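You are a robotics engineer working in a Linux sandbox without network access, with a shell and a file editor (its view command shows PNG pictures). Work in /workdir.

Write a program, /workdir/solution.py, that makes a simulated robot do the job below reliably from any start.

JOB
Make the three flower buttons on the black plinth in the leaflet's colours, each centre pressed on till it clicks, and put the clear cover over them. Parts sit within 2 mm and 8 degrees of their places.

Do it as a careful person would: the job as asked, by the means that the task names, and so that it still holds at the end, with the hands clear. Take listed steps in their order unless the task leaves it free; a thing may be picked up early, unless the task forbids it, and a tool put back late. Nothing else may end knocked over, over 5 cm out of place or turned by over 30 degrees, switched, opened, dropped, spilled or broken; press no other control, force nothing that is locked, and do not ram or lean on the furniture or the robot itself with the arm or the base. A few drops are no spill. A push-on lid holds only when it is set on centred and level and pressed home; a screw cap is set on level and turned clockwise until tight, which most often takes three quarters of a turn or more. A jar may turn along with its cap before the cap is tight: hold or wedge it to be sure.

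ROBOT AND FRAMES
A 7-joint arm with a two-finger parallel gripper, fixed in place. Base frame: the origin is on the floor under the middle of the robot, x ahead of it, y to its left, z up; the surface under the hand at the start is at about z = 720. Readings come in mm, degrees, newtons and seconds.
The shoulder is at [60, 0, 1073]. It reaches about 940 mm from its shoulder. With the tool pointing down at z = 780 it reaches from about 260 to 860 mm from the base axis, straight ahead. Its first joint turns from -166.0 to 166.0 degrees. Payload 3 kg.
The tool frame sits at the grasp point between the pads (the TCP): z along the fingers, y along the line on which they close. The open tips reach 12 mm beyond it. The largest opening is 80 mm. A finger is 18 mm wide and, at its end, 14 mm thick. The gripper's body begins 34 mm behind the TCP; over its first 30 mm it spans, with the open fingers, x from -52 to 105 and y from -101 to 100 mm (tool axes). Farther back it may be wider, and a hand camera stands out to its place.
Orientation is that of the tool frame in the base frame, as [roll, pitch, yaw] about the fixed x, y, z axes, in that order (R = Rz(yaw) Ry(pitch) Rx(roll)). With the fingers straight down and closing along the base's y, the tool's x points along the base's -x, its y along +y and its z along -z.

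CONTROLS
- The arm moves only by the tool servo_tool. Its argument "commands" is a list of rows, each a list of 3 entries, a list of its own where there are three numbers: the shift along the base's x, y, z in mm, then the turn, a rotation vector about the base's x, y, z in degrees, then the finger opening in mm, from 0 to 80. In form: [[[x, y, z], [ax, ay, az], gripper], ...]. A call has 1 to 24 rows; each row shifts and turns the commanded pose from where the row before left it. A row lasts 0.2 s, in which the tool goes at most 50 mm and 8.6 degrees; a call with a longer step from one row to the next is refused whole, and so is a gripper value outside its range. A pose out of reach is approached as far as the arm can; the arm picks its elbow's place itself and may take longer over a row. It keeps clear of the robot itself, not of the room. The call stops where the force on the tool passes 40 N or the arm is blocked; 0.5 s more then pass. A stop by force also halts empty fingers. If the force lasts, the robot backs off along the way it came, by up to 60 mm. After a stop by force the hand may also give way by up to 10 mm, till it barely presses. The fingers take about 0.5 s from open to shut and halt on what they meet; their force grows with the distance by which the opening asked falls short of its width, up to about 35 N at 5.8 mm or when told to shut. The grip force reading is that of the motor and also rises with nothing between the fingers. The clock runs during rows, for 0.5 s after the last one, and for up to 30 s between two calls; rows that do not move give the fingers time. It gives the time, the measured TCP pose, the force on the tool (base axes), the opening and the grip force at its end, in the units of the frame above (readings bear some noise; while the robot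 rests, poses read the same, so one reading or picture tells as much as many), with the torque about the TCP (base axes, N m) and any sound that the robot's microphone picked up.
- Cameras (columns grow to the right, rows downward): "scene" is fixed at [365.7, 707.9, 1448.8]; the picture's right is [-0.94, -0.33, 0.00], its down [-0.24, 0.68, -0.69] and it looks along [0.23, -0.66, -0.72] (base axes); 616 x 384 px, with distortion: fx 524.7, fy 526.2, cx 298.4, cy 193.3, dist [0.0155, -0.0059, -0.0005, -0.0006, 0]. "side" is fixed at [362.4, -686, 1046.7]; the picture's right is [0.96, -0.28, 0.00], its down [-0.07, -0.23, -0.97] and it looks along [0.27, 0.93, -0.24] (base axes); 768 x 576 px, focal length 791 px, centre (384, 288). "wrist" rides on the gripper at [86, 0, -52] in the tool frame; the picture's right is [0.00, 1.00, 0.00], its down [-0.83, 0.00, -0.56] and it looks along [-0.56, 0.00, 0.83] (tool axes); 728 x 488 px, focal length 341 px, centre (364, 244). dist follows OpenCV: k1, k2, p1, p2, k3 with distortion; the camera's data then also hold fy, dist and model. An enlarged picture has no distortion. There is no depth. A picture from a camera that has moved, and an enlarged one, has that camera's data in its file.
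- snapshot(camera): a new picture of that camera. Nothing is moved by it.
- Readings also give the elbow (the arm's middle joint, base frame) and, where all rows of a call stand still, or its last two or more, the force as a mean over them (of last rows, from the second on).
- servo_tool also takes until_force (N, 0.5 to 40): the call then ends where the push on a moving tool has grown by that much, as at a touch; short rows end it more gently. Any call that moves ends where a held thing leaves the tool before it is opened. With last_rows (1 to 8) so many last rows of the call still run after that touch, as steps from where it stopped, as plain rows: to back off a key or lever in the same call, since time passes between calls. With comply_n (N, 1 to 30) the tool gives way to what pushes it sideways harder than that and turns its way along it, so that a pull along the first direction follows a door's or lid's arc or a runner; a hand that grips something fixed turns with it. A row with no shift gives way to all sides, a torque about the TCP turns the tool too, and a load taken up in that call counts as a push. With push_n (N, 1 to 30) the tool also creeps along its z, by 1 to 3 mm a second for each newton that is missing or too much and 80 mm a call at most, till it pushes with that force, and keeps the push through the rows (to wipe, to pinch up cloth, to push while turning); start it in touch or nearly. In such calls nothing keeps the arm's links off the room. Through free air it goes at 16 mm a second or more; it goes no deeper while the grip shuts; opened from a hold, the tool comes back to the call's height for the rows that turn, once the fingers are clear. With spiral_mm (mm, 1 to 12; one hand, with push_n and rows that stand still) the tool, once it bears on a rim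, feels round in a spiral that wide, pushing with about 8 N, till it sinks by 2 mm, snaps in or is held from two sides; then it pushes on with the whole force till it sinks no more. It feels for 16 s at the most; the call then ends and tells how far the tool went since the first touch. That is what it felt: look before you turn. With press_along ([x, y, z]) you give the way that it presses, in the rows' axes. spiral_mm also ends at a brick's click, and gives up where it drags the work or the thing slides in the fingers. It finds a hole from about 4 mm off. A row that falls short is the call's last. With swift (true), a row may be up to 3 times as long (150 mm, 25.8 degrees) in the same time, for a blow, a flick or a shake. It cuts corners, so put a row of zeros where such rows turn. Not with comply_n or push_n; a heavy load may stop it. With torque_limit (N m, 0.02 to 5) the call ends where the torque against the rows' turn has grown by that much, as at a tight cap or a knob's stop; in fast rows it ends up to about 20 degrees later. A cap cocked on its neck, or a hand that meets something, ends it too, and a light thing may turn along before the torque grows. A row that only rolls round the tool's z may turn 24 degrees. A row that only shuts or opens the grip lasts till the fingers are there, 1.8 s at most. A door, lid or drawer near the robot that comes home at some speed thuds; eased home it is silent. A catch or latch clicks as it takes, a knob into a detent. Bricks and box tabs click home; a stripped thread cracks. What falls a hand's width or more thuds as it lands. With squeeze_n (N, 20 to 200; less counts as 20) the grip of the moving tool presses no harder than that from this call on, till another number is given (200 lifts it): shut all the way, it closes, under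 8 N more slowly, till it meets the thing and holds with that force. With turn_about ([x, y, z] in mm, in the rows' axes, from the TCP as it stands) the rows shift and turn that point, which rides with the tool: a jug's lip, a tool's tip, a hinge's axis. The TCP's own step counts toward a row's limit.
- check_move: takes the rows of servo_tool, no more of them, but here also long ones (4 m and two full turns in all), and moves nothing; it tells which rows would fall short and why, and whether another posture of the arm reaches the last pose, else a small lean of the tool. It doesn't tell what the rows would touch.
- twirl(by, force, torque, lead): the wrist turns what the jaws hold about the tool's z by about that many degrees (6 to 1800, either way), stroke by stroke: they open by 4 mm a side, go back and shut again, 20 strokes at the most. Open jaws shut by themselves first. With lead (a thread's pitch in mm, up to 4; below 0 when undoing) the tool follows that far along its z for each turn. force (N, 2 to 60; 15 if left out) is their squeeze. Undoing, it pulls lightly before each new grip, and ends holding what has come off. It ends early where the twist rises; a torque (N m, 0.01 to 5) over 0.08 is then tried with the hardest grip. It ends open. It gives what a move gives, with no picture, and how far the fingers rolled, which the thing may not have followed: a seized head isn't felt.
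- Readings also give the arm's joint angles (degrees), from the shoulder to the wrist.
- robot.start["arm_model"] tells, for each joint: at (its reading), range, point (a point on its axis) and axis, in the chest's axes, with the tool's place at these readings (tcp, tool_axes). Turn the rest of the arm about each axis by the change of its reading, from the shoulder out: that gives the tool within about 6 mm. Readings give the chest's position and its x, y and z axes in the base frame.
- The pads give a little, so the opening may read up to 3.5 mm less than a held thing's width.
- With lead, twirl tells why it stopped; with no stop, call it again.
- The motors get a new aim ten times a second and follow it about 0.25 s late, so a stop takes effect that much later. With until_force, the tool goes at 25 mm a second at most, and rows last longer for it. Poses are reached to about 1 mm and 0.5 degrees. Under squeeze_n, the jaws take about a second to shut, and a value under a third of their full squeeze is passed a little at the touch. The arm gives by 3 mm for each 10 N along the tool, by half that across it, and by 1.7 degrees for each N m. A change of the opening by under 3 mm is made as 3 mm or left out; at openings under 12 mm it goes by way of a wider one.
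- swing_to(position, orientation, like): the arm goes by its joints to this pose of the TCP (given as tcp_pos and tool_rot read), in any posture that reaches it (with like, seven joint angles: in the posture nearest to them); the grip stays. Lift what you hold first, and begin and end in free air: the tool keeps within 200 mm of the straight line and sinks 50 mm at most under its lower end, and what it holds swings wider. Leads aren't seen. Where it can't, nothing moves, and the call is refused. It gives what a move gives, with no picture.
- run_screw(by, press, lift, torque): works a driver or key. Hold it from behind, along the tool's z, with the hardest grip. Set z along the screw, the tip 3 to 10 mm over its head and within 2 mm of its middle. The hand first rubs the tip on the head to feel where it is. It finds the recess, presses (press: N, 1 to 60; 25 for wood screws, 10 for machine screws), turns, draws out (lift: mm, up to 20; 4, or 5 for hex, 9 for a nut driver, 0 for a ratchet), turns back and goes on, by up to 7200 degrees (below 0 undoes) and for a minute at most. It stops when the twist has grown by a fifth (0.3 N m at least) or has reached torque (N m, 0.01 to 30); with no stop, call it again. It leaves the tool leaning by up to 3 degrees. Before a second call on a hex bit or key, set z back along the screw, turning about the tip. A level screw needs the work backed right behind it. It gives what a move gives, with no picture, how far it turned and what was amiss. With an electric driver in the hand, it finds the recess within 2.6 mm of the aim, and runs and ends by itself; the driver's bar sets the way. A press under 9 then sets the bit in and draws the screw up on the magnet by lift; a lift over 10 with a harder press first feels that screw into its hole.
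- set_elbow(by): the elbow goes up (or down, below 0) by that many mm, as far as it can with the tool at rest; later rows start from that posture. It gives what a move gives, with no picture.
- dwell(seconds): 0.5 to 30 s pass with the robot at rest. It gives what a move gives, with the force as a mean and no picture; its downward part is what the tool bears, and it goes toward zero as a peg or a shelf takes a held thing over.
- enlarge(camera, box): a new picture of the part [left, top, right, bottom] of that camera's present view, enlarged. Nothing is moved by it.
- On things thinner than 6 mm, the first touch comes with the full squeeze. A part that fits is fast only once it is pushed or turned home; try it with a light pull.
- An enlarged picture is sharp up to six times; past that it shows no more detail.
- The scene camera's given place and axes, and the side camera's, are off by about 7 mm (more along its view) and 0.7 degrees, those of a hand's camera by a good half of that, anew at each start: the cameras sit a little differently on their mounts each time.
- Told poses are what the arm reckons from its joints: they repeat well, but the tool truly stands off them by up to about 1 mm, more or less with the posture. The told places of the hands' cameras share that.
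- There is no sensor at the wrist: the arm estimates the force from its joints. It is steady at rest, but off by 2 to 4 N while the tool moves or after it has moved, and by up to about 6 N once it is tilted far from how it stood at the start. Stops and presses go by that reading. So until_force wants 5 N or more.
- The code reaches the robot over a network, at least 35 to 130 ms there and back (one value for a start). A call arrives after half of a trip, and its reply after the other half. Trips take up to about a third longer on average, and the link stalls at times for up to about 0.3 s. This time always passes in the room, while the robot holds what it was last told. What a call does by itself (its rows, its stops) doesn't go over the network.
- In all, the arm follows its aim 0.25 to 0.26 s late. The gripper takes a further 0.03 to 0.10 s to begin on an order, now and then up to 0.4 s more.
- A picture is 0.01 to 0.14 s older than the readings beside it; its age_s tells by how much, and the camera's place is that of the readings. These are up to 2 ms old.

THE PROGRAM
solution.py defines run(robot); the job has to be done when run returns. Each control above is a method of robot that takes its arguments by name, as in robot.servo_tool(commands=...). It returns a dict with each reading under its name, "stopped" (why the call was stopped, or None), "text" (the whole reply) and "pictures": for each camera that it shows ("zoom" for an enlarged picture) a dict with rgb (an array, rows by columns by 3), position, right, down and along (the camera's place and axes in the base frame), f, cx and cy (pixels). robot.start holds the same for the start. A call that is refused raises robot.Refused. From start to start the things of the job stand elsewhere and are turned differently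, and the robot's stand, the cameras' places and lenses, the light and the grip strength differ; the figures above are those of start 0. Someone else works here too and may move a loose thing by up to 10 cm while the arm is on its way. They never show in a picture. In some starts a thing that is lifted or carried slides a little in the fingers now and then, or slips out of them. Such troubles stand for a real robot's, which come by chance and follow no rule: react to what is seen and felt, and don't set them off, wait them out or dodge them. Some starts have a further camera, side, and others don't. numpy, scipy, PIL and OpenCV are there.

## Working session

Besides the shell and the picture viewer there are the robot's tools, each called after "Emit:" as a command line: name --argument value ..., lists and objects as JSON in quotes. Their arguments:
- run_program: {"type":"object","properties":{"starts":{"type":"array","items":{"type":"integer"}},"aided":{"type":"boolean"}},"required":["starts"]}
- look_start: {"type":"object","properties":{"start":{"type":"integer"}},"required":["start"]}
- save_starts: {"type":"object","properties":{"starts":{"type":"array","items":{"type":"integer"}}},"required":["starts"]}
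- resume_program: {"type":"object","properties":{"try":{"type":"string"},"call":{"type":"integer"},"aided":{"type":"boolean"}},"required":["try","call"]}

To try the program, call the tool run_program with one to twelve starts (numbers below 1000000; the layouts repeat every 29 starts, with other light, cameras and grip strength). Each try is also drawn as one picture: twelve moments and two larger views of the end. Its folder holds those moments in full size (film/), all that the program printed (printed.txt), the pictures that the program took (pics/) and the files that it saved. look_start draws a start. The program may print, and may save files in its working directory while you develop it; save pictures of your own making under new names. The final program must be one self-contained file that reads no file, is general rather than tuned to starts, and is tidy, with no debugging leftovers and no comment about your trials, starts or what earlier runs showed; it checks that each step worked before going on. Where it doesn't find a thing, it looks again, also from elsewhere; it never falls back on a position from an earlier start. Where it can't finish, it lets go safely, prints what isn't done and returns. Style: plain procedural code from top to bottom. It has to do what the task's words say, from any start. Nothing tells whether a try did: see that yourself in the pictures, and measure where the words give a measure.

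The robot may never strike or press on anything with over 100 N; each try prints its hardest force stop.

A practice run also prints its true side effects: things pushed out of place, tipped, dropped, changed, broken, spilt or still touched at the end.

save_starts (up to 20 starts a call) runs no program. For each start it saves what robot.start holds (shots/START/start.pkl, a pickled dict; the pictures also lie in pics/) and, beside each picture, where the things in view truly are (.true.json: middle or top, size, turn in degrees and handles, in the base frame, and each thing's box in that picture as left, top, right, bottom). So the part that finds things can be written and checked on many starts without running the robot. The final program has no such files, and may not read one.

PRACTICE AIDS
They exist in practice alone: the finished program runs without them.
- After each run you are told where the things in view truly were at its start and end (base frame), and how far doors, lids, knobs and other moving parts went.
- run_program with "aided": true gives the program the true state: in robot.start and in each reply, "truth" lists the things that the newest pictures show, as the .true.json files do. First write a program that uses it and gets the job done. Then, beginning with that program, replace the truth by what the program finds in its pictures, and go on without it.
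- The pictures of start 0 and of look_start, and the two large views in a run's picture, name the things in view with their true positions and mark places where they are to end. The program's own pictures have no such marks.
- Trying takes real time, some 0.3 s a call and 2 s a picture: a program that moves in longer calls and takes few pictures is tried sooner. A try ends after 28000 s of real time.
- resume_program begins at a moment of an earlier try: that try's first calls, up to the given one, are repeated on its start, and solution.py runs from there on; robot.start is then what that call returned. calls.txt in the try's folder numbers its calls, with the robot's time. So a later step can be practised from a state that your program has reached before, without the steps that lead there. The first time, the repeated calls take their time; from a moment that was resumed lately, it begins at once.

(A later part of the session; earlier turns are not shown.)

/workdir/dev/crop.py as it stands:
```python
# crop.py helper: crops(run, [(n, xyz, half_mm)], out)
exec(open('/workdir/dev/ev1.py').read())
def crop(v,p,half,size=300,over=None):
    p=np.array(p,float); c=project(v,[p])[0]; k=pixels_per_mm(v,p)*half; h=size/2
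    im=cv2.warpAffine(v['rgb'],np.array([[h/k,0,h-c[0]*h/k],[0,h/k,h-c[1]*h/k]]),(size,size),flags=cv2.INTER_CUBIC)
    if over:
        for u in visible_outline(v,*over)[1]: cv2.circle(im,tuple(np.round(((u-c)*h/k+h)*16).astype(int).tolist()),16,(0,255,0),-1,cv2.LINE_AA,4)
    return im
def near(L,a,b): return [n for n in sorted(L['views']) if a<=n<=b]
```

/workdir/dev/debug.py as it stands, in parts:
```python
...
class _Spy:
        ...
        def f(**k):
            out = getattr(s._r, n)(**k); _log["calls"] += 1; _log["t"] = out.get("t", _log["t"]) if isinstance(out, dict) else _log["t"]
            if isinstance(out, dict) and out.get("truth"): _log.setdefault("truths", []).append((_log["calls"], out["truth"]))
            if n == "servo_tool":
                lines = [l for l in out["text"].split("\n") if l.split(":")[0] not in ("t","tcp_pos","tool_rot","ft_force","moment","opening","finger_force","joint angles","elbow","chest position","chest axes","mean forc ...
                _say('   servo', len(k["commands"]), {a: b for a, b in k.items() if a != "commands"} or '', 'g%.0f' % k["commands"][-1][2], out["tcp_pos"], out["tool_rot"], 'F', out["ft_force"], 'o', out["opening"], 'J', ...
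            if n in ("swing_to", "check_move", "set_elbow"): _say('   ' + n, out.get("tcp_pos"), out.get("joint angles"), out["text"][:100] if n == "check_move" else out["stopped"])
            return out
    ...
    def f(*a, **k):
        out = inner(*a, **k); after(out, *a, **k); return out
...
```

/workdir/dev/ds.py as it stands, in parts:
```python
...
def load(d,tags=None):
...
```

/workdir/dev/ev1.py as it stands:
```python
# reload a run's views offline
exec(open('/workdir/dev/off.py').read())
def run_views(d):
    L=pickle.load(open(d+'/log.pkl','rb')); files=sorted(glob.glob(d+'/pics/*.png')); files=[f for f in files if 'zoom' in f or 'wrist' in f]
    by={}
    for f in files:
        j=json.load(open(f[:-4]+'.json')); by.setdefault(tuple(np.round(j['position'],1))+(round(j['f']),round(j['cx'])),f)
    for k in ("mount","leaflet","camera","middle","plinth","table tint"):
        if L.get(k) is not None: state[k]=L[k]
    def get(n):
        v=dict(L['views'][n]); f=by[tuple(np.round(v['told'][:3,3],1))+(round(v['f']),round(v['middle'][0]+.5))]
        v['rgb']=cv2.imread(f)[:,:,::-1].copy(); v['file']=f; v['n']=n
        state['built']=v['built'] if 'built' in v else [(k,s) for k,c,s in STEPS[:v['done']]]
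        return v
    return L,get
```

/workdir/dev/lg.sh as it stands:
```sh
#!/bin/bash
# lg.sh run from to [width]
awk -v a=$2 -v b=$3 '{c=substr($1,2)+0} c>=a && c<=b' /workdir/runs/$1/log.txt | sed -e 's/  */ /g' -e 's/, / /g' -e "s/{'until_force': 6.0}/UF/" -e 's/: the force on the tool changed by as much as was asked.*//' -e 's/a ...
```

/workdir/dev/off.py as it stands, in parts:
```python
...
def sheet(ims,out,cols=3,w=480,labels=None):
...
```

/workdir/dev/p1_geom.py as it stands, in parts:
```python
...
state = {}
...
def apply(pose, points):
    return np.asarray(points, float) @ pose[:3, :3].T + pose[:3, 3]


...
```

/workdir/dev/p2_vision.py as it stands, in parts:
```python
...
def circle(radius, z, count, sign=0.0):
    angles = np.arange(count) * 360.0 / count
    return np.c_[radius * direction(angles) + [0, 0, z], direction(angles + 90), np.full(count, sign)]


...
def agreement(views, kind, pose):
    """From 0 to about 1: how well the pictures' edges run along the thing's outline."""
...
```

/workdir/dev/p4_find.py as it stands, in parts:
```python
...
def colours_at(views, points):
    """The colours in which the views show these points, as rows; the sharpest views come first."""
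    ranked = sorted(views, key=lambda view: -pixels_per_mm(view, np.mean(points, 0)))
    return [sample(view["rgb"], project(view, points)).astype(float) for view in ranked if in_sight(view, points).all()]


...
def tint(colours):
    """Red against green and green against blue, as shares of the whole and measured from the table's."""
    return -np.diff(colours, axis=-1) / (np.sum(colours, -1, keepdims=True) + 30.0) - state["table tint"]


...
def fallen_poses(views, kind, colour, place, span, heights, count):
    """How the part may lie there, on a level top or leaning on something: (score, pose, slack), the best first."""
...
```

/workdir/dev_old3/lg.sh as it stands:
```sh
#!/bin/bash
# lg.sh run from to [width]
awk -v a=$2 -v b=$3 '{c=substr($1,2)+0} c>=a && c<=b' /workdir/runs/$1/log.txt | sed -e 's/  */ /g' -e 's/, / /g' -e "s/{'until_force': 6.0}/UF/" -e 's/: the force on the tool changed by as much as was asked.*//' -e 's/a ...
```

Emit:
run_program --starts '[44,47,51,52,53,54]' --aided true

```text
start 44: the program ran to its end; ended at 782 s after 504 calls; force stops 0; side effects: none; picture: runs/033_start44/film.png
truly, at the start (base frame, mm): sample plinth middle [709.0, -8.0, 733.0], turned -93.0 degrees; button back middle [840.0, 18.0, 730.0], turned -171.0 degrees; large orange petal ring middle [734.0, 237.0, 742.0], turned -83.0 degrees; small white petal ring middle [818.0, 177.0, 742.0], turned -52.0 degrees; button back middle [809.0, -193.0, 730.0], turned -170.0 degrees; large pink petal ring middle [809.0, 246.0, 742.0], turned -66.0 degrees; small yellow petal ring middle [669.0, 159.0, 742.0], turned -35.0 degrees; button back middle [856.0, -102.0, 730.0], turned 114.0 degrees; large green petal ring middle [661.0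, 228.0, 742.0], turned -49.0 degrees; small red petal ring middle [744.0, 169.0, 742.0], turned -18.0 degrees; clear cover middle [540.0, -29.0, 737.0], turned -77.0 degrees; button centre middle [466.0, -102.0, 725.0], turned -65.0 degrees; button centre middle [628.0, -194.0, 725.0], turned -65.0 degrees; button centre middle [549.0, -181.0, 725.0], turned -46.0 degrees; peg board middle [738.0, 205.0, 733.0], turned -83.0 degrees
truly, at the end (base frame, mm): sample plinth middle [709.0, -8.0, 733.0], turned -93.0 degrees; button back middle [706.0, -63.0, 751.0], turned 177.0 degrees; large orange petal ring middle [714.0, 46.0, 751.0], turned -25.0 degrees; small white petal ring middle [714.0, 46.0, 754.0], turned -62.0 degrees; button back middle [713.0, 47.0, 751.0], turned -137.0 degrees; large pink petal ring middle [710.0, -8.0, 751.0], turned -21.0 degrees; small yellow petal ring middle [710.0, -7.0, 754.0], turned 16.0 degrees; button back middle [709.0, -8.0, 751.0], turned -1.0 degrees; large green petal ring middle [707.0, -62.0, 751.0], turned 38.0 degrees; small red petal ring middle [706.0, -64.0, 754.0], turned -142.0 degrees; clear cover middle [708.0, -7.0, 757.0], turned 87.0 degrees; button centre middle [713.0, 47.0, 761.0], turned -50.0 degrees; button centre middle [706.0, -63.0, 761.0], turned -103.0 degrees; button centre middle [709.0, -8.0, 761.0], turned -23.0 degrees; parts rail middle [715.0, -145.0, 729.0], turned 0.0 degrees; peg board middle [739.0, 201.0, 733.0], turned -82.0 degrees

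start 47: the program ran to its end; ended at 2067 s after 1194 calls; force stops 0; side effects: fl pegs tipped; fl pegs on the floor; fl pegs was dropped, not set down; picture: runs/033_start47/film.png
truly, at the start (base frame, mm): sample plinth middle [624.0, 68.0, 733.0], turned -177.0 degrees; button back middle [901.0, -160.0, 730.0], turned 118.0 degrees; large orange petal ring middle [725.0, 225.0, 742.0], turned -89.0 degrees; small white petal ring middle [802.0, 157.0, 742.0], turned -58.0 degrees; button back middle [909.0, -108.0, 730.0], turned 62.0 degrees; large pink petal ring middle [801.0, 226.0, 742.0], turned -72.0 degrees; small yellow petal ring middle [652.0, 155.0, 742.0], turned -41.0 degrees; button back middle [775.0, 67.0, 730.0], turned -34.0 degrees; large green petal ring middle [651.0, 224.0, 742.0], turned -55.0 degrees; small red petal ring middle [727.0, 156.0, 742.0], turned -24.0 degrees; clear cover middle [870.0, 24.0, 737.0], turned -90.0 degrees; button centre middle [749.0, -89.0, 725.0], turned 22.0 degrees; button centre middle [800.0, -61.0, 725.0], turned 81.0 degrees; button centre middle [736.0, -18.0, 725.0], turned -115.0 degrees; peg board middle [726.0, 192.0, 733.0], turned -89.0 degrees
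truly, at the end (base frame, mm): sample plinth middle [624.0, 68.0, 733.0], turned -177.0 degrees; button back middle [546.0, 165.0, 730.0], turned -151.0 degrees; large orange petal ring middle [678.0, 70.0, 751.0], turned -97.0 degrees; small white petal ring middle [678.0, 71.0, 754.0], turned 155.0 degrees; button back middle [617.0, 58.0, 757.0], turned 113.0 degrees; large pink petal ring middle [617.0, 56.0, 757.0], turned -78.0 degrees; small yellow petal ring middle [617.0, 55.0, 760.0], turned -10.0 degrees; button back middle [678.0, 71.0, 751.0], turned -15.0 degrees; large green petal ring middle [546.0, 166.0, 724.0], turned 118.0 degrees; small red petal ring middle [547.0, 165.0, 721.0], turned 10.0 degrees; clear cover middle [876.0, 18.0, 737.0], turned -91.0 degrees; button centre middle [748.0, -90.0, 725.0], turned 22.0 degrees; button centre middle [800.0, -61.0, 725.0], turned 81.0 degrees; button centre middle [637.0, 176.0, 725.0], turned 113.0 degrees; parts rail middle [765.0, -146.0, 729.0], turned 1.0 degrees
Not done: button 1: centre
Not done: button 2: centre
Not done: button 3: centre
Not done: the cover

start 51: the program ran to its end; ended at 749 s after 399 calls; force stops 0; side effects: none; picture: runs/033_start51/film.png
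truly, at the start (base frame, mm): sample plinth middle [705.0, 39.0, 733.0], turned 90.0 degrees; button back middle [563.0, 210.0, 730.0], turned -160.0 degrees; large orange petal ring middle [741.0, 328.0, 742.0], turned -102.0 degrees; small white petal ring middle [801.0, 245.0, 742.0], turned -71.0 degrees; button back middle [610.0, -158.0, 730.0], turned 9.0 degrees; large pink petal ring middle [815.0, 313.0, 742.0], turned -85.0 degrees; small yellow petal ring middle [654.0, 275.0, 742.0], turned -54.0 degrees; button back middle [805.0, -147.0, 730.0], turned -67.0 degrees; large green petal ring middle [668.0, 344.0, 742.0], turned -68.0 degrees; small red petal ring middle [728.0, 260.0, 742.0], turned -37.0 degrees; clear cover middle [798.0, 80.0, 737.0], turned -90.0 degrees; button centre middle [576.0, 11.0, 725.0], turned 48.0 degrees; button centre middle [850.0, -99.0, 725.0], turned -138.0 degrees; button centre middle [550.0, -63.0, 725.0], turned 152.0 degrees; green sieve middle [630.0, -257.0, 734.0], turned -81.0 degrees; orange sieve middle [630.0, -377.0, 734.0], turned -96.0 degrees
truly, at the end (base frame, mm): sample plinth middle [705.0, 39.0, 733.0], turned 90.0 degrees; button back middle [706.0, 39.0, 751.0], turned 136.0 degrees; large orange petal ring middle [741.0, 328.0, 742.0], turned -102.0 degrees; small white petal ring middle [801.0, 245.0, 742.0], turned -71.0 degrees; button back middle [705.0, -17.0, 751.0], turned 27.0 degrees; large pink petal ring middle [815.0, 313.0, 742.0], turned -85.0 degrees; small yellow petal ring middle [654.0, 275.0, 742.0], turned -54.0 degrees; button back middle [756.0, -63.0, 728.0], turned 18.0 degrees; large green petal ring middle [668.0, 344.0, 742.0], turned -68.0 degrees;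 small red petal ring middle [728.0, 260.0, 742.0], turned -37.0 degrees; clear cover middle [798.0, 80.0, 737.0], turned -90.0 degrees; button centre middle [576.0, 11.0, 725.0], turned 48.0 degrees; button centre middle [850.0, -99.0, 725.0], turned -138.0 degrees; button centre middle [550.0, -63.0, 725.0], turned 152.0 degrees; parts rail middle [724.0, -96.0, 729.0], turned 0.0 degrees; green sieve middle [630.0, -257.0, 734.0], turned -81.0 degrees
Not done: button 3: back
Not done: button 1: large orange ring
Not done: button 2: large pink ring
Not done: button 3: large green ring
Not done: button 1: small white ring
Not done: button 2: small yellow ring
Not done: button 3: small red ring
Not done: button 1: centre
Not done: button 2: centre
Not done: button 3: centre
Not done: the cover

start 52: the program ran to its end; ended at 1611 s after 674 calls; force stops 0; side effects: none; picture: runs/033_start52/film.png
truly, at the start (base frame, mm): sample plinth middle [552.0, 0.0, 733.0], turned 173.0 degrees; button back middle [765.0, -138.0, 730.0], turned 33.0 degrees; large orange petal ring middle [634.0, 320.0, 742.0], turned -78.0 degrees; small white petal ring middle [722.0, 268.0, 742.0], turned -47.0 degrees; button back middle [635.0, -126.0, 730.0], turned -172.0 degrees; large pink petal ring middle [707.0, 336.0, 742.0], turned -61.0 degrees; small yellow petal ring middle [576.0, 237.0, 742.0], turned -30.0 degrees; button back middle [584.0, -159.0, 730.0], turned -177.0 degrees; large green petal ring middle [561.0, 305.0, 742.0], turned -44.0 degrees; small red petal ring middle [649.0, 253.0, 742.0], turned -13.0 degrees; clear cover middle [780.0, 27.0, 737.0], turned -88.0 degrees; button centre middle [541.0, 102.0, 725.0],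 turned -130.0 degrees; button centre middle [702.0, 133.0, 725.0], turned 73.0 degrees; button centre middle [704.0, 10.0, 725.0], turned 100.0 degrees; parts rail middle [665.0, -95.0, 729.0], turned 0.0 degrees; green sieve middle [580.0, -257.0, 734.0], turned -81.0 degrees
truly, at the end (base frame, mm): sample plinth middle [552.0, 0.0, 733.0], turned 173.0 degrees; button back middle [607.0, -7.0, 751.0], turned 45.0 degrees; large orange petal ring middle [634.0, 320.0, 742.0], turned -78.0 degrees; small white petal ring middle [722.0, 268.0, 742.0], turned -47.0 degrees; button back middle [553.0, 0.0, 751.0], turned -77.0 degrees; large pink petal ring middle [707.0, 336.0, 742.0], turned -61.0 degrees; small yellow petal ring middle [576.0, 237.0, 742.0], turned -30.0 degrees; button back middle [449.0, -103.0, 732.0], turned -106.0 degrees; large green petal ring middle [561.0, 305.0, 742.0], turned -44.0 degrees; small red petal ring middle [649.0, 253.0, 742.0], turned -13.0 degrees; clear cover middle [780.0, 27.0, 737.0], turned -88.0 degrees; button centre middle [541.0, 102.0, 725.0], turned -130.0 degrees; button centre middle [702.0, 133.0, 725.0], turned 73.0 degrees; button centre middle [704.0, 10.0, 725.0], turned 100.0 degrees; parts rail middle [665.0, -95.0, 729.0], turned 0.0 degrees; green sieve middle [580.0, -257.0, 734.0], turned -81.0 degrees
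Not done: button 3: back
Not done: button 1: large orange ring
Not done: button 2: large pink ring
Not done: button 3: large green ring
Not done: button 1: small white ring
Not done: button 2: small yellow ring
Not done: button 3: small red ring
Not done: button 1: centre
Not done: button 2: centre
Not done: button 3: centre
Not done: the cover

start 53: the program ran to its end; ended at 1008 s after 483 calls; force stops 0; side effects: none; picture: runs/033_start53/film.png
truly, at the start (base frame, mm): sample plinth middle [704.0, 219.0, 733.0], turned -92.0 degrees; button back middle [807.0, 0.0, 730.0], turned -144.0 degrees; large orange petal ring middle [650.0, 463.0, 742.0], turned -87.0 degrees; small white petal ring middle [728.0, 397.0, 742.0], turned -56.0 degrees; button back middle [618.0, 210.0, 730.0], turned -19.0 degrees; large pink petal ring middle [725.0, 467.0, 742.0], turned -70.0 degrees; small yellow petal ring middle [579.0, 390.0, 742.0], turned -39.0 degrees; button back middle [552.0, 66.0, 730.0], turned 136.0 degrees; large green petal ring middle [575.0, 459.0, 742.0], turned -53.0 degrees; small red petal ring middle [654.0, 394.0, 742.0], turned -22.0 degrees; clear cover middle [825.0, 284.0, 737.0], turned -96.0 degrees; button centre middle [627.0, 306.0, 725.0], turned 174.0 degrees; button centre middle [785.0, 148.0, 725.0], turned 179.0 degrees; button centre middle [546.0, 23.0, 725.0], turned 148.0 degrees
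truly, at the end (base frame, mm): sample plinth middle [704.0, 219.0, 733.0], turned -92.0 degrees; button back middle [702.0, 164.0, 751.0], turned -133.0 degrees; large orange petal ring middle [707.0, 273.0, 751.0], turned -93.0 degrees; small white petal ring middle [707.0, 274.0, 754.0], turned 15.0 degrees; button back middle [705.0, 219.0, 751.0], turned -25.0 degrees; large pink petal ring middle [706.0, 218.0, 751.0], turned -20.0 degrees; small yellow petal ring middle [650.0, 261.0, 721.0], turned -4.0 degrees; button back middle [707.0, 274.0, 751.0], turned 115.0 degrees; large green petal ring middle [704.0, 163.0, 751.0], turned -21.0 degrees; small red petal ring middle [654.0, 394.0, 742.0], turned -22.0 degrees; clear cover middle [825.0, 284.0, 737.0], turned -96.0 degrees; button centre middle [627.0, 306.0, 725.0], turned 174.0 degrees; button centre middle [785.0, 148.0, 725.0], turned 179.0 degrees; button centre middle [546.0, 23.0, 725.0], turned 148.0 degrees; parts rail middle [715.0, 55.0, 729.0], turned 0.0 degrees; peg board middle [651.0, 430.0, 733.0], turned -87.0 degrees
Not done: button 2: small yellow ring
Not done: button 3: small red ring
Not done: button 1: centre
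Not done: button 2: centre
Not done: button 3: centre
Not done: the cover

start 54: the program ran to its end; ended at 1217 s after 696 calls; force stops 0; side effects: none; picture: runs/033_start54/film.png
truly, at the start (base frame, mm): sample plinth middle [677.0, 105.0, 733.0], turned -87.0 degrees; button back middle [525.0, -19.0, 730.0], turned 145.0 degrees; large orange petal ring middle [680.0, 377.0, 742.0], turned -61.0 degrees; small white petal ring middle [780.0, 353.0, 742.0], turned -30.0 degrees; button back middle [722.0, -119.0, 730.0], turned -10.0 degrees; large pink petal ring middle [746.0, 414.0, 742.0], turned -44.0 degrees; small yellow petal ring middle [650.0, 280.0, 742.0], turned -13.0 degrees; button back middle [605.0, -94.0, 730.0], turned -115.0 degrees; large green petal ring middle [616.0, 340.0, 742.0], turned -27.0 degrees; small red petal ring middle [715.0, 317.0, 742.0], turned 4.0 degrees; clear cover middle [790.0, 99.0, 737.0], turned -82.0 degrees; button centre middle [801.0, -182.0, 725.0], turned -34.0 degrees; button centre middle [587.0, 53.0, 725.0], turned 87.0 degrees; button centre middle [676.0, -119.0, 725.0], turned 13.0 degrees; peg board middle [697.0, 348.0, 733.0], turned -61.0 degrees
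truly, at the end (base frame, mm): sample plinth middle [677.0, 105.0, 733.0], turned -87.0 degrees; button back middle [674.0, 160.0, 751.0], turned 156.0 degrees; large orange petal ring middle [675.0, 160.0, 751.0], turned -15.0 degrees; small white petal ring middle [675.0, 161.0, 754.0], turned 21.0 degrees; button back middle [680.0, 50.0, 751.0], turned 84.0 degrees; large pink petal ring middle [678.0, 105.0, 751.0], turned -16.0 degrees; small yellow petal ring middle [677.0, 106.0, 754.0], turned 20.0 degrees; button back middle [677.0, 105.0, 751.0], turned -42.0 degrees; large green petal ring middle [679.0, 51.0, 751.0], turned 129.0 degrees; small red petal ring middle [680.0, 49.0, 754.0], turned -51.0 degrees; clear cover middle [677.0, 105.0, 757.0], turned -87.0 degrees; button centre middle [674.0, 160.0, 761.0], turned -3.0 degrees; button centre middle [677.0, 105.0, 761.0], turned 89.0 degrees; button centre middle [680.0, 50.0, 761.0], turned 30.0 degrees; parts rail middle [665.0, -45.0, 729.0], turned 0.0 degrees; green sieve middle [580.0, -207.0, 734.0], turned -81.0 degrees
```

```bash
cd /workdir/dev; python3 sm.py 033
```

```text
033_start44 L15 done 13 cpu 146 t782 snaps3 BAD large orange(1,2,0 y4 t0) small white(1,2,0 y5 t0) large green(-1,1,0 y13 t0) +1 | 45:HOOK 47:LOST 49:LEAVE 49:place-back 62:SEARCH+ 115:HOOK 117:LOST 119:LEAVE 119:place-large 132:SEARCH+ 202:HOOK 204:LOST 206:LEAVE 206:place-small 219:SEARCH+ 233:ins-small 273:INSP-small 287:surv 427:HOOK 429:LOST 431:LEAVE 431:place-cover 444:SEARCH+ 449:pick-cover
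033_start47 L18 done 9 cpu 396 t2066 snaps0 BAD back(18,-101,-21 y0 t180) large orange(1,1,0 y8 t0) small white(1,-0,0 y8 t0) +9 | 26:HOOK 28:LOST 30:LEAVE 30:place-back 43:SEARCH+ 175:HOOK 177:LOST 179:LEAVE 179:place-small 192:SEARCH+ 210:LEAVE 210:TURN 225:SEARCH+ 273:HOOK 275:LOST 277:LEAVE 277:place-small 290:SEARCH+ 323:HOOK 325:LOST 327:LEAVE 327:place-centre 340:SEARCH+ 359:SLIP
033_start51 L22 done 2 cpu 185 t749 snaps0 BAD large orange(344,-36,-9 y24 t0) small white(261,-96,-12 y19 t0) large pink(274,-110,-9 y31 t0) +8 | 23:pick-back 26:INSP-back 40:surv 68:HOOK 70:LOST 72:LEAVE 72:place-back 85:SEARCH+ 114:HOOK 116:LOST 118:LEAVE 118:place-back 131:SEARCH+ 139:TURN 154:SEARCH+ 163:TURN 178:SEARCH+ 187:TURN 201:SEARCH+ 208:TURN 223:SEARCH+ 231:TURN 245:SEARCH+ 255:TURN
033_start52 L23 done 2 cpu 391 t1611 snaps0 BAD large orange(13,-328,-9 y35 t0) small white(-81,-287,-12 y32 t0) large pink(-113,-352,-9 y18 t0) +8 | 25:HOOK 27:LOST 29:LEAVE 29:place-back 42:SEARCH+ 66:LEAVE 66:TURN 94:SEARCH- 108:surv 155:INSP-back 167:surv 169:INSP-back 196:SEARCH- 212:surv 214:INSP-back 241:SEARCH- 254:surv 268:surv 295:SEARCH- 323:SEARCH- 351:SEARCH- 379:SEARCH- 407:SEARCH- 435:SEARCH-
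033_start53 L24 done 7 cpu 307 t1008 snaps0 BAD small yellow(-40,-55,-33 y20 t0) small red(-228,-56,-12 y34 t0) clear cover(-69,119,-20 y4 t0) +3 | 29:SLIP 29:LOST 31:LEAVE 31:place-back 44:SEARCH+ 137:HOOK 139:LOST 141:LEAVE 141:place-large 154:SEARCH+ 223:HOOK 225:LOST 227:LEAVE 227:place-small 240:SEARCH+ 245:pick-small 259:SEARCH+ 265:pick-small 279:SEARCH+ 286:pick-small 300:SEARCH+ 305:pick-small 319:SEARCH+ 326:pick-small
033_start54 L25 done 13 cpu 255 t1217 snaps3 OK13 y1 | 23:pick-back 26:INSP-back 40:surv 49:HOOK 51:LOST 53:LEAVE 53:place-back 66:SEARCH+ 108:HOOK 110:LOST 112:LEAVE 112:place-back 125:SEARCH+ 136:TURN 150:SEARCH+ 166:LEAVE 166:TURN 182:SEARCH+ 251:SLIP 251:LOST 253:LEAVE 253:place-large 266:SEARCH+ 278:TURN
```

```bash
cd /workdir/dev; grep -E "NOTE|PLACE|heard|!! stopped|SURVEY" ../runs/033_start47/log.txt | grep -v "as much as was asked" | sed -e 's/  */ /g' -e 's/, / /g' | awk '{c=substr($1,2)+0} c>=320' | cut -c1-165 | head -40
```

```text
[323 578s] NOTE HOOK 2 7
[325 581s] NOTE LOST ('centre' None 0) [677.3 70.25 787.62]
[327 584s] NOTE LEAVE centre [677.3 70.25 787.62] yaw 0.0 tilt 0.0 TRUE [([694.0 -32.0 725.0] -15.0 180)]
[327 584s] PLACE centre None 0 False
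[340 616s] NOTE SEARCH+ centre [725.85 156.37 734.03] yaw 1.0 tilt 0.0 TRUE [([694.0 -32.0 725.0] -15.0 180)]
[359 655s] servo 10 g0 [684.3 200.3 929.6] [179.8 0.1 -161.2] F [-0.1 -2.5 0.3] o 0.0 J [19 27 -2 102 1 51 -2] !! heard: thud !! stopped in row 3: the held thing lef
[359 655s] NOTE LOST ('centre' None 0) [684.39 200.37 920.61]
[362 659s] SURVEY plinth [622.72 68.05 747.55] yaw -177.8 tilt 0.6 False [('c' 797 -62) ('c' 746 -91) ('c' 692 -31) ('c' 870 24)]
[364 674s] NOTE LEAVE centre [684.39 200.37 920.61] yaw 0.0 tilt 0.0 TRUE [([694.0 -32.0 725.0] -15.0 180)]
[364 674s] PLACE centre None 0 False
[381 718s] NOTE SEARCH+ centre [676.16 235.84 734.1 ] yaw 0.5 tilt 0.0 TRUE [([694.0 -32.0 725.0] -15.0 180)]
[402 754s] SURVEY plinth [622.74 67.82 748.04] yaw -177.4 tilt 0.5 False [('c' 797 -59) ('c' 746 -87) ('c' 870 23)]
[420 795s] SURVEY plinth [712.03 580.5 747.37] yaw 136.8 tilt 0.2 False [('c' 746 -88) ('c' 694 -33) ('c' 748 -121)]
[421 809s] servo 24 g0 [686.5 -77.1 920.7] [-179.9 0.2 -155.2] F [0.2 -1.4 0.3] o 0.0 J [-26 26 20 108 -12 48 -24] !! stopped in row 4: the held thing left the tool;
[421 809s] NOTE LOST ('centre' None 0) [686.22 -77.25 912.14]
[435 833s] SURVEY plinth [568. 65.42 748.55] yaw -177.0 tilt 0.7 False [('c' 575 -186) ('c' 801 -60) ('c' 870 24)]
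[441 857s] NOTE LEAVE centre [686.22 -77.25 912.14] yaw 0.0 tilt 0.0 TRUE [([748.0 -90.0 725.0] 22.0 0)]
[441 857s] PLACE centre None 0 False
[455 892s] NOTE SEARCH+ centre [685.88 -97.9 748.07] yaw 0.8 tilt 0.0 TRUE [([748.0 -90.0 725.0] 22.0 0)]
[479 933s] SURVEY plinth [ 940.63 -115.88 746.97] yaw -99.4 tilt 0.4 False [('c' 576 -187) ('c' 750 -122)]
[497 974s] SURVEY plinth [ 391.79 -250.61 747.13] yaw 64.4 tilt 0.1 False [('c' 871 24)]
[516 1017s] SURVEY plinth [334.34 594.11 746.97] yaw 7.3 tilt 0.2 False [('c' 576 -187) ('c' 751 -122)]
[534 1064s] SURVEY plinth [317.93 579.35 747.29] yaw -81.0 tilt 0.3 False [('c' 870 24)]
[552 1109s] servo 10 g0 [716.0 72.6 930.2] [179.9 -0.2 175.6] F [0.0 -1.3 1.8] o 0.0 J [-120 -57 109 97 57 71 -20] !! stopped in row 8: the held thing left the tool;
[552 1109s] NOTE LOST ('centre' None 0) [716.34 72.59 922.44]
[557 1118s] SURVEY plinth [678.75 70.98 747.25] yaw -176.9 tilt 0.9 False [('c' 576 -187) ('c' 870 23)]
[564 1143s] NOTE LEAVE centre [716.34 72.59 922.44] yaw 0.0 tilt 0.0 TRUE [([800.0 -61.0 725.0] 81.0 0)]
[564 1143s] PLACE centre None 0 False
[577 1177s] NOTE SEARCH+ centre [785.58 127.07 751.83] yaw 1.3 tilt 19.9 TRUE [([800.0 -61.0 725.0] 81.0 0)]
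[638 1245s] NOTE LEAVE centre [785.4 127.64 751.77] yaw 4.8 tilt 17.5 TRUE [([800.0 -61.0 725.0] 81.0 0)]
[638 1245s] PLACE centre None 0 False
[651 1279s] NOTE SEARCH+ centre [784.36 131.34 751.22] yaw 0.1 tilt 13.7 TRUE [([800.0 -61.0 725.0] 81.0 0)]
[671 1311s] NOTE LEAVE centre [784.45 131.2 751.46] yaw 1.3 tilt 14.1 TRUE [([800.0 -61.0 725.0] 81.0 0)]
[671 1311s] PLACE centre None 0 False
[684 1345s] NOTE SEARCH+ centre [783.96 130.74 751.5 ] yaw -1.7 tilt 12.1 TRUE [([800.0 -61.0 725.0] 81.0 0)]
[802 1466s] NOTE LEAVE centre [783.95 130.8 751.44] yaw -7.7 tilt 14.1 TRUE [([800.0 -61.0 725.0] 81.0 0)]
[802 1466s] PLACE centre None 0 False
[815 1500s] NOTE SEARCH+ centre [783.74 133.75 750.83] yaw -3.4 tilt 11.1 TRUE [([800.0 -61.0 725.0] 81.0 0)]
[833 1544s] NOTE SEARCH+ centre [783.67 134.99 750.24] yaw 2.5 tilt 0.1 TRUE [([800.0 -61.0 725.0] 81.0 0)]
[855 1581s] SURVEY plinth [ 737.08 -144.07 746.57] yaw -179.6 tilt 0.4 False [('c' 797 -60) ('c' 873 17)]
```

```bash
cd /workdir/dev; ./lg.sh 033_start47 340 362 175
```

```text
[340 616s] looks_right centre 0.52 [725.7 156.22 734.03] yaw 1.0 tilt 0.1 | tool [20.8 0.15 75.78] yaw 131.1 tilt 179.5 pic 336
[340 616s] looks_right centre 0.55 [726.12 156.08 734.03] yaw 1.0 tilt 0.2 | tool [19.41 0.1 74.62] yaw -129.1 tilt 179.7 pic 338
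[340 616s] looks_right centre 0.69 [725.9 156.55 734.02] yaw 1.0 tilt 0.2 | tool [22.35 0.18 74.95] yaw -29.0 tilt 179.3 pic 340
[340 616s] NOTE SEARCH+ centre [725.85 156.37 734.03] yaw 1.0 tilt 0.0 TRUE [([694.0 -32.0 725.0] -15.0 180)]
[340 616s] plan centre [725.85 156.37 734.03] yaw 1.0 tilt 0.0 [30. 0. 0.] gap 20.7 reach 111.3 clutter 15.2
[341 631s] s20 g22 [726.1 156.6 777.9] [180.0 -0.2 -148.8] F [1.8 -1.6 2.6] o 22.0 J [20 48 -8 93 9 40 -23]
[342 631s] grasp centre 0.66 [725.9 155.83 733.96] yaw 1.0 tilt 0.0 | tool [ 0.25 -0.53 43.79] yaw -149.8 tilt 179.8 pic 342
[343 634s] s10 UF g22 [726.3 155.1 748.1] [-179.8 -0.1 -156.5] F [0.2 -0.2 0.2] o 22.0 J [21 51 -8 92 10 38 -16]
[344 635s] s3 g0 [726.3 155.2 748.2] [-179.8 -0.1 -156.5] F [0.1 -0.6 -0.1] o 13.1 J [21 51 -8 92 10 38 -16]
[344 635s] PICK centre None [-0.09 0. 13.99] yaw -150.0 tilt 180.0
[345 637s] s3 g0 [726.2 155.7 760.2] [-179.7 -0.2 -156.5] F [-2.1 -1.5 -2.0] o 13.1 J [21 50 -9 92 10 39 -16]
[346 638s] s2 g0 [726.3 155.4 795.8] [-179.7 -0.2 -156.5] F [0.6 -3.1 0.7] o 13.1 J [22 46 -11 94 11 42 -17]
[347 640s] s6 g0 [677.0 70.0 794.4] [180.0 -0.1 -177.4] F [0.8 -1.5 -0.7] o 13.1 J [21 38 -15 110 16 34 -6]
[348 640s] see_plinth seats 0.25 [622.12 68. 747.55] yaw -174.9 tilt 0.2 | tool [54.7 0.57 47.03] yaw -2.5 tilt 179.8 pic 348
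[349 643s] s13 g0 [484.7 -123.5 960.5] [-179.9 0.2 -174.5] F [-0.9 -3.7 -2.1] o 13.1 J [12 -10 -28 146 -7 42 -17]
[351 646s] s9 g0 [425.1 64.2 959.8] [179.8 -0.3 178.7] F [0.8 -2.2 -1.9] o 13.1 J [21 -21 -12 159 -6 42 16]
[353 649s] s11 g0 [372.3 332.8 959.9] [-179.8 0.2 -158.3] F [0.6 -2.3 -1.4] o 13.1 J [39 -6 8 144 1 42 24]
[355 651s] s10 g0 [547.2 452.6 930.0] [179.9 0.1 -155.4] F [0.5 -0.5 1.3] o 13.1 J [39 29 4 100 -2 52 20]
[357 654s] s10 g0 [664.3 277.8 929.8] [180.0 0.0 -147.5] F [-0.4 -1.9 -1.5] o 13.1 J [23 29 2 100 -1 52 -7]
[359 655s] s10 g0 [684.3 200.3 929.6] [179.8 0.1 -161.2] F [-0.1 -2.5 0.3] o 0.0 J [19 27 -2 102 1 51 -2] !! heard: thud !! stopped in row 3: the held thing left the tool; the
[359 655s] NOTE LOST ('centre' None 0) [684.39 200.37 920.61]
[361 659s] s14 g80 [693.5 -152.1 929.7] [179.9 -0.2 -177.2] F [0.9 -1.9 1.7] o 80.0 J [-4 27 -11 103 6 51 -20]
[362 659s] SURVEY plinth [622.72 68.05 747.55] yaw -177.8 tilt 0.6 False [('c' 797 -62) ('c' 746 -91) ('c' 692 -31) ('c' 870 24)]
```

```bash
cd /workdir/dev; cat > k15.py <<'E'
exec(open('crop.py').read())
import re
D=[]
for d in sorted(glob.glob('/workdir/runs/029*')+glob.glob('/workdir/runs/03[0-9]*')):
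    try: L,get=run_views(d)
    except Exception: continue
    for l in open(d+'/log.txt'):
        m=re.match(r'\[(\d+) .*SEARCH\+ centre \[(.*?)\].*tilt (\S+) TRUE \[\(\[(.*?)\].*, (\d+)\)\]',l)
        if m:
            n=int(m.group(1)); F=[f for f in L['fits'] if f[0]=='looks_right' and n-7<f[4][0]<=n][-3:]
            p=np.array(m.group(2).split(),float); t=np.array(m.group(4).split(','),float)
            try: D.append((os.path.basename(d),n,np.linalg.norm((p-t)[:2])<9,int(m.group(5)),[(get(f[4][0]),f[3],f[2]) for f in F],state['table tint']))
            except KeyError: pass
pickle.dump(D,open('/tmp/centres.pkl','wb'))
ims=[];lab=[]
for d in [d for d in D if not d[2]][:5]+[d for d in D if d[2]][:11]:
    for v,p,s in d[4][:2]: ims.append(crop(v,p[:3,3]+5*p[:3,2],16,200)); lab.append('%s %d %s t%d %.2f'%(d[0][-2:],d[1],'TF'[not d[2]],d[3],s))
print(len(D),sum(d[2] for d in D))
sheet(ims,'m.png',8,190,lab)
E
python3 k15.py
```

```text
20 12
```

View /workdir/dev/m.png

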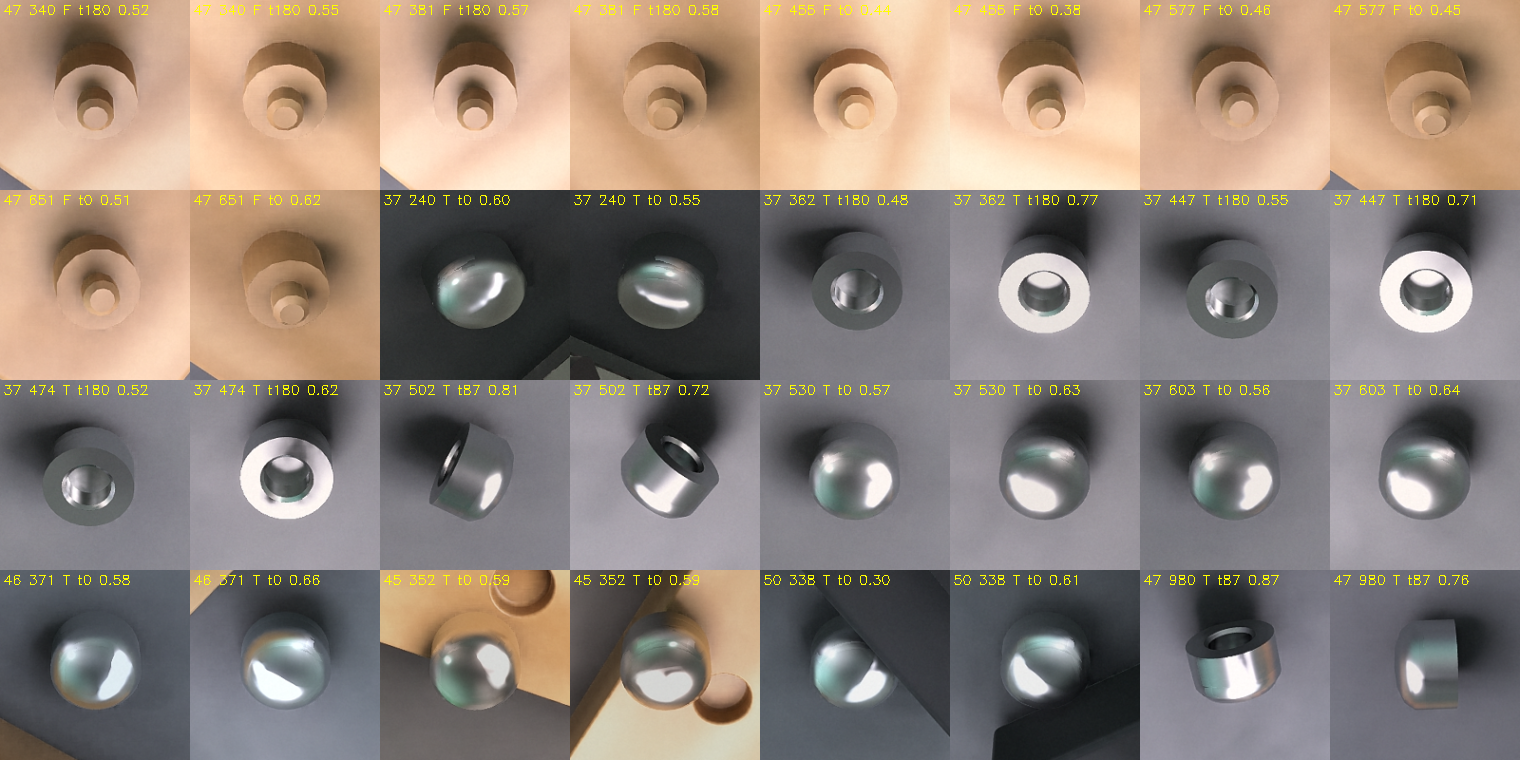

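```bash
cd /workdir/dev; cat > k16.py <<'E'
exec(open('crop.py').read())
D=pickle.load(open('/tmp/centres.pkl','rb'))
for d in D:
    state['table tint']=d[5]; p=d[4][0][1]
    c=np.vstack(colours_at([v for v,_,_ in d[4]],apply(p,circle(3.0,5.0,8)[:,:3])))
    print('TF'[not d[2]],np.round(np.median(tint(c),0),3),'%.3f'%np.linalg.norm(np.median(tint(c),0)),end=' | ')
E
python3 k16.py; echo; for s in 51 52 53; do grep -E "NOTE" ../runs/033_start$s/log.txt | sed -e 's/  */ /g' -e 's/, / /g' | grep -E "SEARCH\+|TURN|LEAVE" | cut -c1-130 | sed -n 3,7p; done; ./lg.sh 033_start51 132 139 190;  ./lg.sh 033_start53 240 246 190
```

```text
T [-0.01  0.02] 0.020 | T [-0.    0.02] 0.016 | T [-0.01  0.01] 0.013 | T [-0.01  0.01] 0.013 | T [-0.01  0.01] 0.015 | T [-0.    0.02] 0.016 | T [-0.    0.02] 0.018 | T [-0.01  0.02] 0.023 | T [-0.02  0.01] 0.020 | T [-0.01  0.01] 0.019 | F [0.08 0.09] 0.120 | F [0.08 0.09] 0.120 | F [0.07 0.09] 0.116 | F [0.08 0.1 ] 0.125 | F [0.08 0.1 ] 0.126 | F [0.08 0.1 ] 0.126 | F [0.08 0.1 ] 0.127 | F [0.08 0.1 ] 0.125 | T [-0.01  0.02] 0.020 | T [-0.01  0.02] 0.022 | 
[118 214s] NOTE LEAVE back [742.06 3.09 791.07] yaw 0.0 tilt 0.0 TRUE [([705.0 -17.0 751.0] 27.0 0)]
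[131 248s] NOTE SEARCH+ back [755.51 -61.9 730.13] yaw -2.2 tilt 131.0 TRUE [([756.0 -63.0 728.0] 18.0 131)]
[139 258s] NOTE TURN back [755.48 -61.8 729.81] yaw -3.3 tilt 131.0
[154 297s] NOTE SEARCH+ back [755.49 -61.83 730.28] yaw -2.4 tilt 130.9 TRUE [([756.0 -63.0 728.0] 18.0 131)]
[163 308s] NOTE TURN back [756.35 -62.83 730.24] yaw -2.3 tilt 130.9
[66 125s] NOTE LEAVE back [ 448.58 -103.74 732.9 ] yaw 62.3 tilt 92.6 TRUE [([449.0 -103.0 732.0] -106.0 90)]
[66 125s] NOTE TURN back [ 448.58 -103.74 732.9 ] yaw 62.3 tilt 92.6
[141 220s] NOTE LEAVE large [709.31 281.48 784.78] yaw 0.0 tilt 0.0 TRUE [([716.0 341.0 721.0] -45.0 0)]
[154 261s] NOTE SEARCH+ large [715.61 342.59 721.11] yaw 27.8 tilt 0.1 TRUE [([716.0 341.0 721.0] -45.0 0)]
[227 360s] NOTE LEAVE small [705.48 219.3 784.34] yaw 0.0 tilt 0.0 TRUE [([650.0 261.0 721.0] -4.0 0)]
[240 404s] NOTE SEARCH+ small [648.72 261.63 721.52] yaw -4.9 tilt 0.1 TRUE [([650.0 261.0 721.0] -4.0 0)]
[259 460s] NOTE SEARCH+ small [648.85 261.51 721.26] yaw -4.5 tilt 0.1 TRUE [([650.0 261.0 721.0] -4.0 0)]
[132 248s] check_move None None every row is in reach
[133 248s] check_move None None every row is in reach
[134 248s] check_move None None every row is in reach
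[135 248s] check_move None None every row is in reach
[136 255s] s7 g28 [755.8 -61.9 768.7] [-179.9 22.3 -38.3] F [1.3 -1.8 -0.8] o 28.2 J [-24 67 28 61 -15 76 -143]
[137 255s] grasp back 0.53 [755.72 -62.38 730.08] yaw -2.1 tilt 130.9 | tool [15.96 -0.55 35.73] yaw -38.3 tilt 64.2 pic 137
[138 257s] s10 UF g28 [756.5 -61.6 752.6] [180.0 22.3 -38.3] F [0.5 -0.6 0.1] o 28.2 J [-24 69 28 59 -16 75 -144] !! stopped in row 5
[139 258s] s2 g28 [755.2 -61.3 768.8] [179.7 21.7 -38.4] F [1.7 -0.1 -2.2] o 28.2 J [-24 67 28 62 -16 75 -143]
[139 258s] NOTE TURN back [755.48 -61.8 729.81] yaw -3.3 tilt 131.0
[240 404s] looks_right small 0.99 [648.33 261.66 721.54] yaw -4.4 tilt 0.7 | tool [19.39 -0.19 80.64] yaw 146.5 tilt 179.4 pic 236
[240 404s] looks_right small 0.99 [648.99 261.56 721.53] yaw -4.4 tilt 0.6 | tool [20.49 0.06 81.03] yaw -113.5 tilt 179.2 pic 238
[240 404s] looks_right small 0.79 [648.74 262.25 721.53] yaw -4.5 tilt 0.4 | tool [20.1 -0.51 80.59] yaw -13.5 tilt 179.8 pic 240
[240 404s] shading 0.043491046875715256
[240 404s] NOTE SEARCH+ small [648.72 261.63 721.52] yaw -4.9 tilt 0.1 TRUE [([650.0 261.0 721.0] -4.0 0)]
[240 404s] plan small [648.72 261.63 721.52] yaw -4.9 tilt 0.1 [18. 0. 0.] gap 0.5 reach 146.5 clutter 7.0
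[241 416s] s23 g38 [648.6 261.1 763.0] [179.6 0.0 -167.1] F [1.4 -0.1 -1.1] o 38.8 J [21 43 2 104 -2 33 12]
[242 416s] grasp small 0.99 [648.33 261.39 721.6 ] yaw -4.5 tilt 0.1 | tool [ 0.28 0.1 41. ] yaw -162.6 tilt 179.7 pic 242
[243 417s] s2 g38 [648.9 260.6 763.3] [-179.7 -0.2 -166.6] F [0.6 -1.4 0.0] o 38.8 J [22 43 2 103 -3 34 12]
[244 418s] s10 UF g38 [648.7 260.9 751.8] [-179.5 -0.2 -166.7] F [-1.8 0.6 1.8] o 38.8 J [22 45 2 103 -3 33 13] !! stopped in row 4
[245 419s] s1 g38 [648.7 259.8 762.6] [179.8 0.0 -166.7] F [0.1 -1.0 -0.8] o 38.8 J [21 43 2 104 -3 33 12]
[245 419s] PICK small yellow None
[246 420s] s2 g38 [649.0 260.4 794.6] [179.5 0.4 -166.7] F [0.8 -0.7 -2.4] o 38.8 J [21 39 3 105 -2 35 12]
```

```bash
cd /workdir/dev; grep -E "sits_right (large|small)|NOTE|PLACE cover|PICK cover" ../runs/033_start44/log.txt | awk '{c=substr($1,2)+0} c>=400' | sed -e 's/  */ /g' -e 's/, / /g' -e 's/| tool.*//' | cut -c1-130; ./lg.sh 033_start44 445 450 150; cat > k14.py <<'E'
exec(open('crop.py').read())
ims=[];lab=[]
L,get=run_views('/workdir/runs/033_start52')
for n in near(L,67,80): ims.append(crop(get(n),[449,-103,732],30,300)); lab.append('52 %d'%n)
pickle.dump([get(n) for n in near(L,67,80)],open('/tmp/v52.pkl','wb'))
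L,get=run_views('/workdir/runs/033_start51')
for n in near(L,119,125): ims.append(crop(get(n),[756,-62,730],60,300)); lab.append('51 %d'%n)
L,get=run_views('/workdir/runs/033_start44')
for n in near(L,432,438): ims.append(crop(get(n),[709,-8,750],110,300)); lab.append('44 %d'%n)
sheet(ims,'m.png',6,260,lab)
E
python3 k14.py
```

```text
[409 626s] agree sits_right large 0.99 [712.8 47.78 751.32] yaw -92.0 tilt 0.8 
[410 626s] agree sits_right small 0.96 [713.02 47.51 754.34] yaw -55.9 tilt 1.2 
[413 628s] agree sits_right large 0.99 [709.04 -8.16 751.35] yaw -94.1 tilt 1.2 
[414 628s] agree sits_right small 0.99 [709.49 -7.74 754.25] yaw -57.0 tilt 0.6 
[417 630s] agree sits_right large 0.99 [705.59 -62.73 751.45] yaw -93.4 tilt 0.6 
[418 630s] agree sits_right small 0.99 [705.95 -63.17 754.31] yaw -56.6 tilt 0.0 
[425 642s] PICK cover None [-12.15 -0. 2.41] yaw -0.0 tilt 180.0
[427 644s] NOTE HOOK 19 25
[429 651s] NOTE LOST ('cover' None 1) [702.97 -6.4 799.37]
[431 654s] NOTE LEAVE cover [702.97 -6.4 799.37] yaw 0.0 tilt 0.0 TRUE [([646.0 9.0 748.0] 88.0 27)]
[431 654s] PLACE cover None 1 False
[444 693s] NOTE SEARCH+ cover [646.15 12.81 760.03] yaw 87.7 tilt 0.4 TRUE [([646.0 9.0 748.0] 88.0 27)]
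[449 707s] PICK cover None None
[462 746s] NOTE SEARCH+ cover [638.01 10.2 763.63] yaw 88.1 tilt 26.6 TRUE [([646.0 9.0 748.0] 88.0 27)]
[467 761s] PICK cover None [-12.21 0. 0.84] yaw 180.0 tilt 180.0
[483 778s] PLACE cover None 1 True
[445 702s] s11 g70 [646.2 1.2 793.6] [-179.7 -0.3 -92.4] F [1.9 -1.0 3.6] o 69.9 J [-18 34 18 118 -20 30 -74]
[446 702s] grasp cover 0.62 [644.44 10.52 760.31] yaw 88.3 tilt 0.5 | tool [-8.88 2.03 33.12] yaw 179.2 tilt 179.8 pic 446
[447 703s] s2 g70 [643.8 -1.6 794.9] [-179.7 -0.3 -91.5] F [0.8 0.4 1.8] o 69.9 J [-19 34 18 118 -20 30 -75]
[448 706s] s10 UF g70 [644.1 -2.0 764.4] [-179.9 -0.7 -91.5] F [-2.1 1.2 2.4] o 69.6 J [-17 38 16 117 -22 28 -73] !! stopped in row 10
[449 707s] s2 g70 [643.4 -1.3 793.8] [180.0 -0.7 -91.5] F [-0.5 -0.9 2.5] o 69.9 J [-18 34 18 118 -20 31 -74]
[449 707s] PICK cover None None
[450 712s] s23 g80 [632.1 33.3 1000.0] [-180.0 0.1 120.5] F [0.2 1.2 1.5] o 79.8 J [2 9 1 118 0 53 63]
```

View /workdir/dev/m.png

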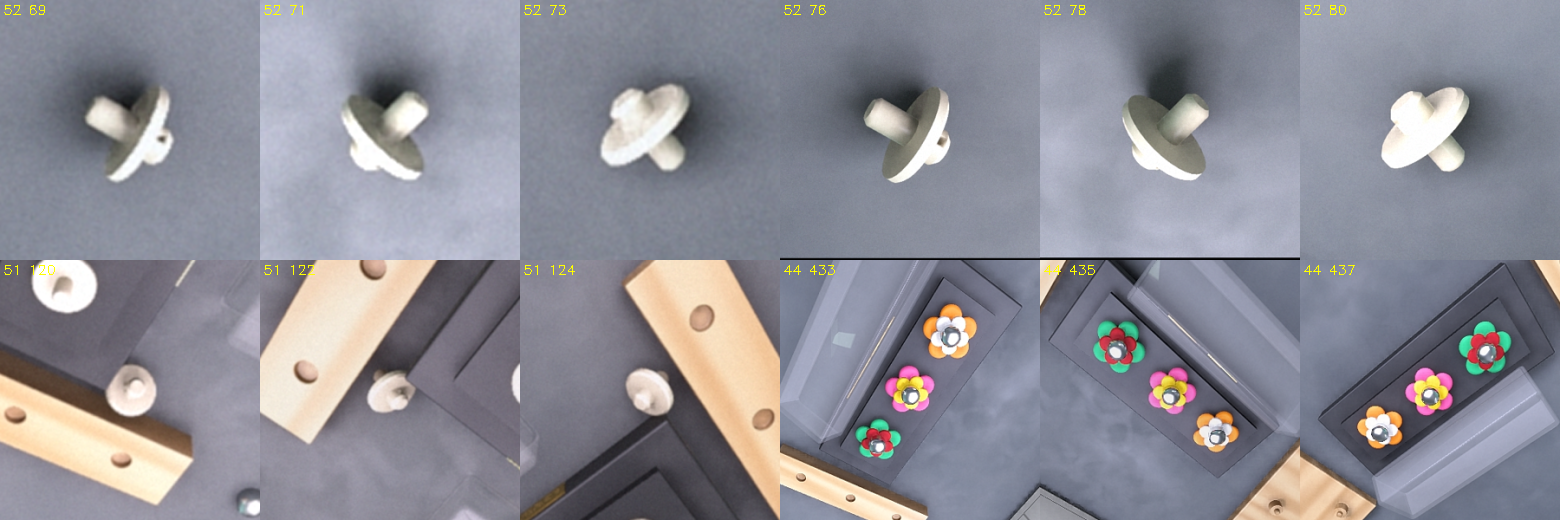

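```bash
cd /workdir/dev; ./lg.sh 033_start52 80 80 130; cat > k17.py <<'E'
exec(open('crop.py').read())
L,get=run_views('/workdir/runs/033_start52'); V=[get(n) for n in (76,78,80)]
F=fallen_poses(V,'back',None,np.array([449,-103,732.]),14.0,732+np.arange(-12,12.1,1),2)
for s,p,sl in F[:3]: print('%.2f'%s,p[:3,3],p[:3,2],['%.2f'%agreement([v],'back',p) for v in V])
sheet([crop(v,[449,-103,732],20,400,('back',F[0][1])) for v in V],'m.png',3,330)
E
python3 k17.py
```

```text
[80 158s] looks_right back 0.22 [ 451.14 -102.86 732.48] yaw 47.2 tilt 81.8 | tool [16.36 7.24 72.57] yaw 60.8 tilt 98.3 pic 76
[80 158s] looks_right back 0.32 [ 451.42 -103.44 732.48] yaw 48.1 tilt 82.3 | tool [13.19 -4.13 74.19] yaw 159.4 tilt 97.8 pic 78
[80 158s] looks_right back 0.44 [ 451.22 -103.02 732.48] yaw 47.5 tilt 82.0 | tool [26.53 -5.19 73.99] yaw -100.9 tilt 97.9 pic 80
0.19 [ 445.23 -101.94  729.15] [ 0. -0.  1.] ['0.18', '0.09', '0.11']
0.15 [ 446.61 -105.37  729.62] [-0.43  0.44  0.79] ['0.16', '0.05', '0.09']
0.13 [ 441.27 -100.35  729.02] [ 0. -0.  1.] ['0.08', '0.16', '-0.03']
```

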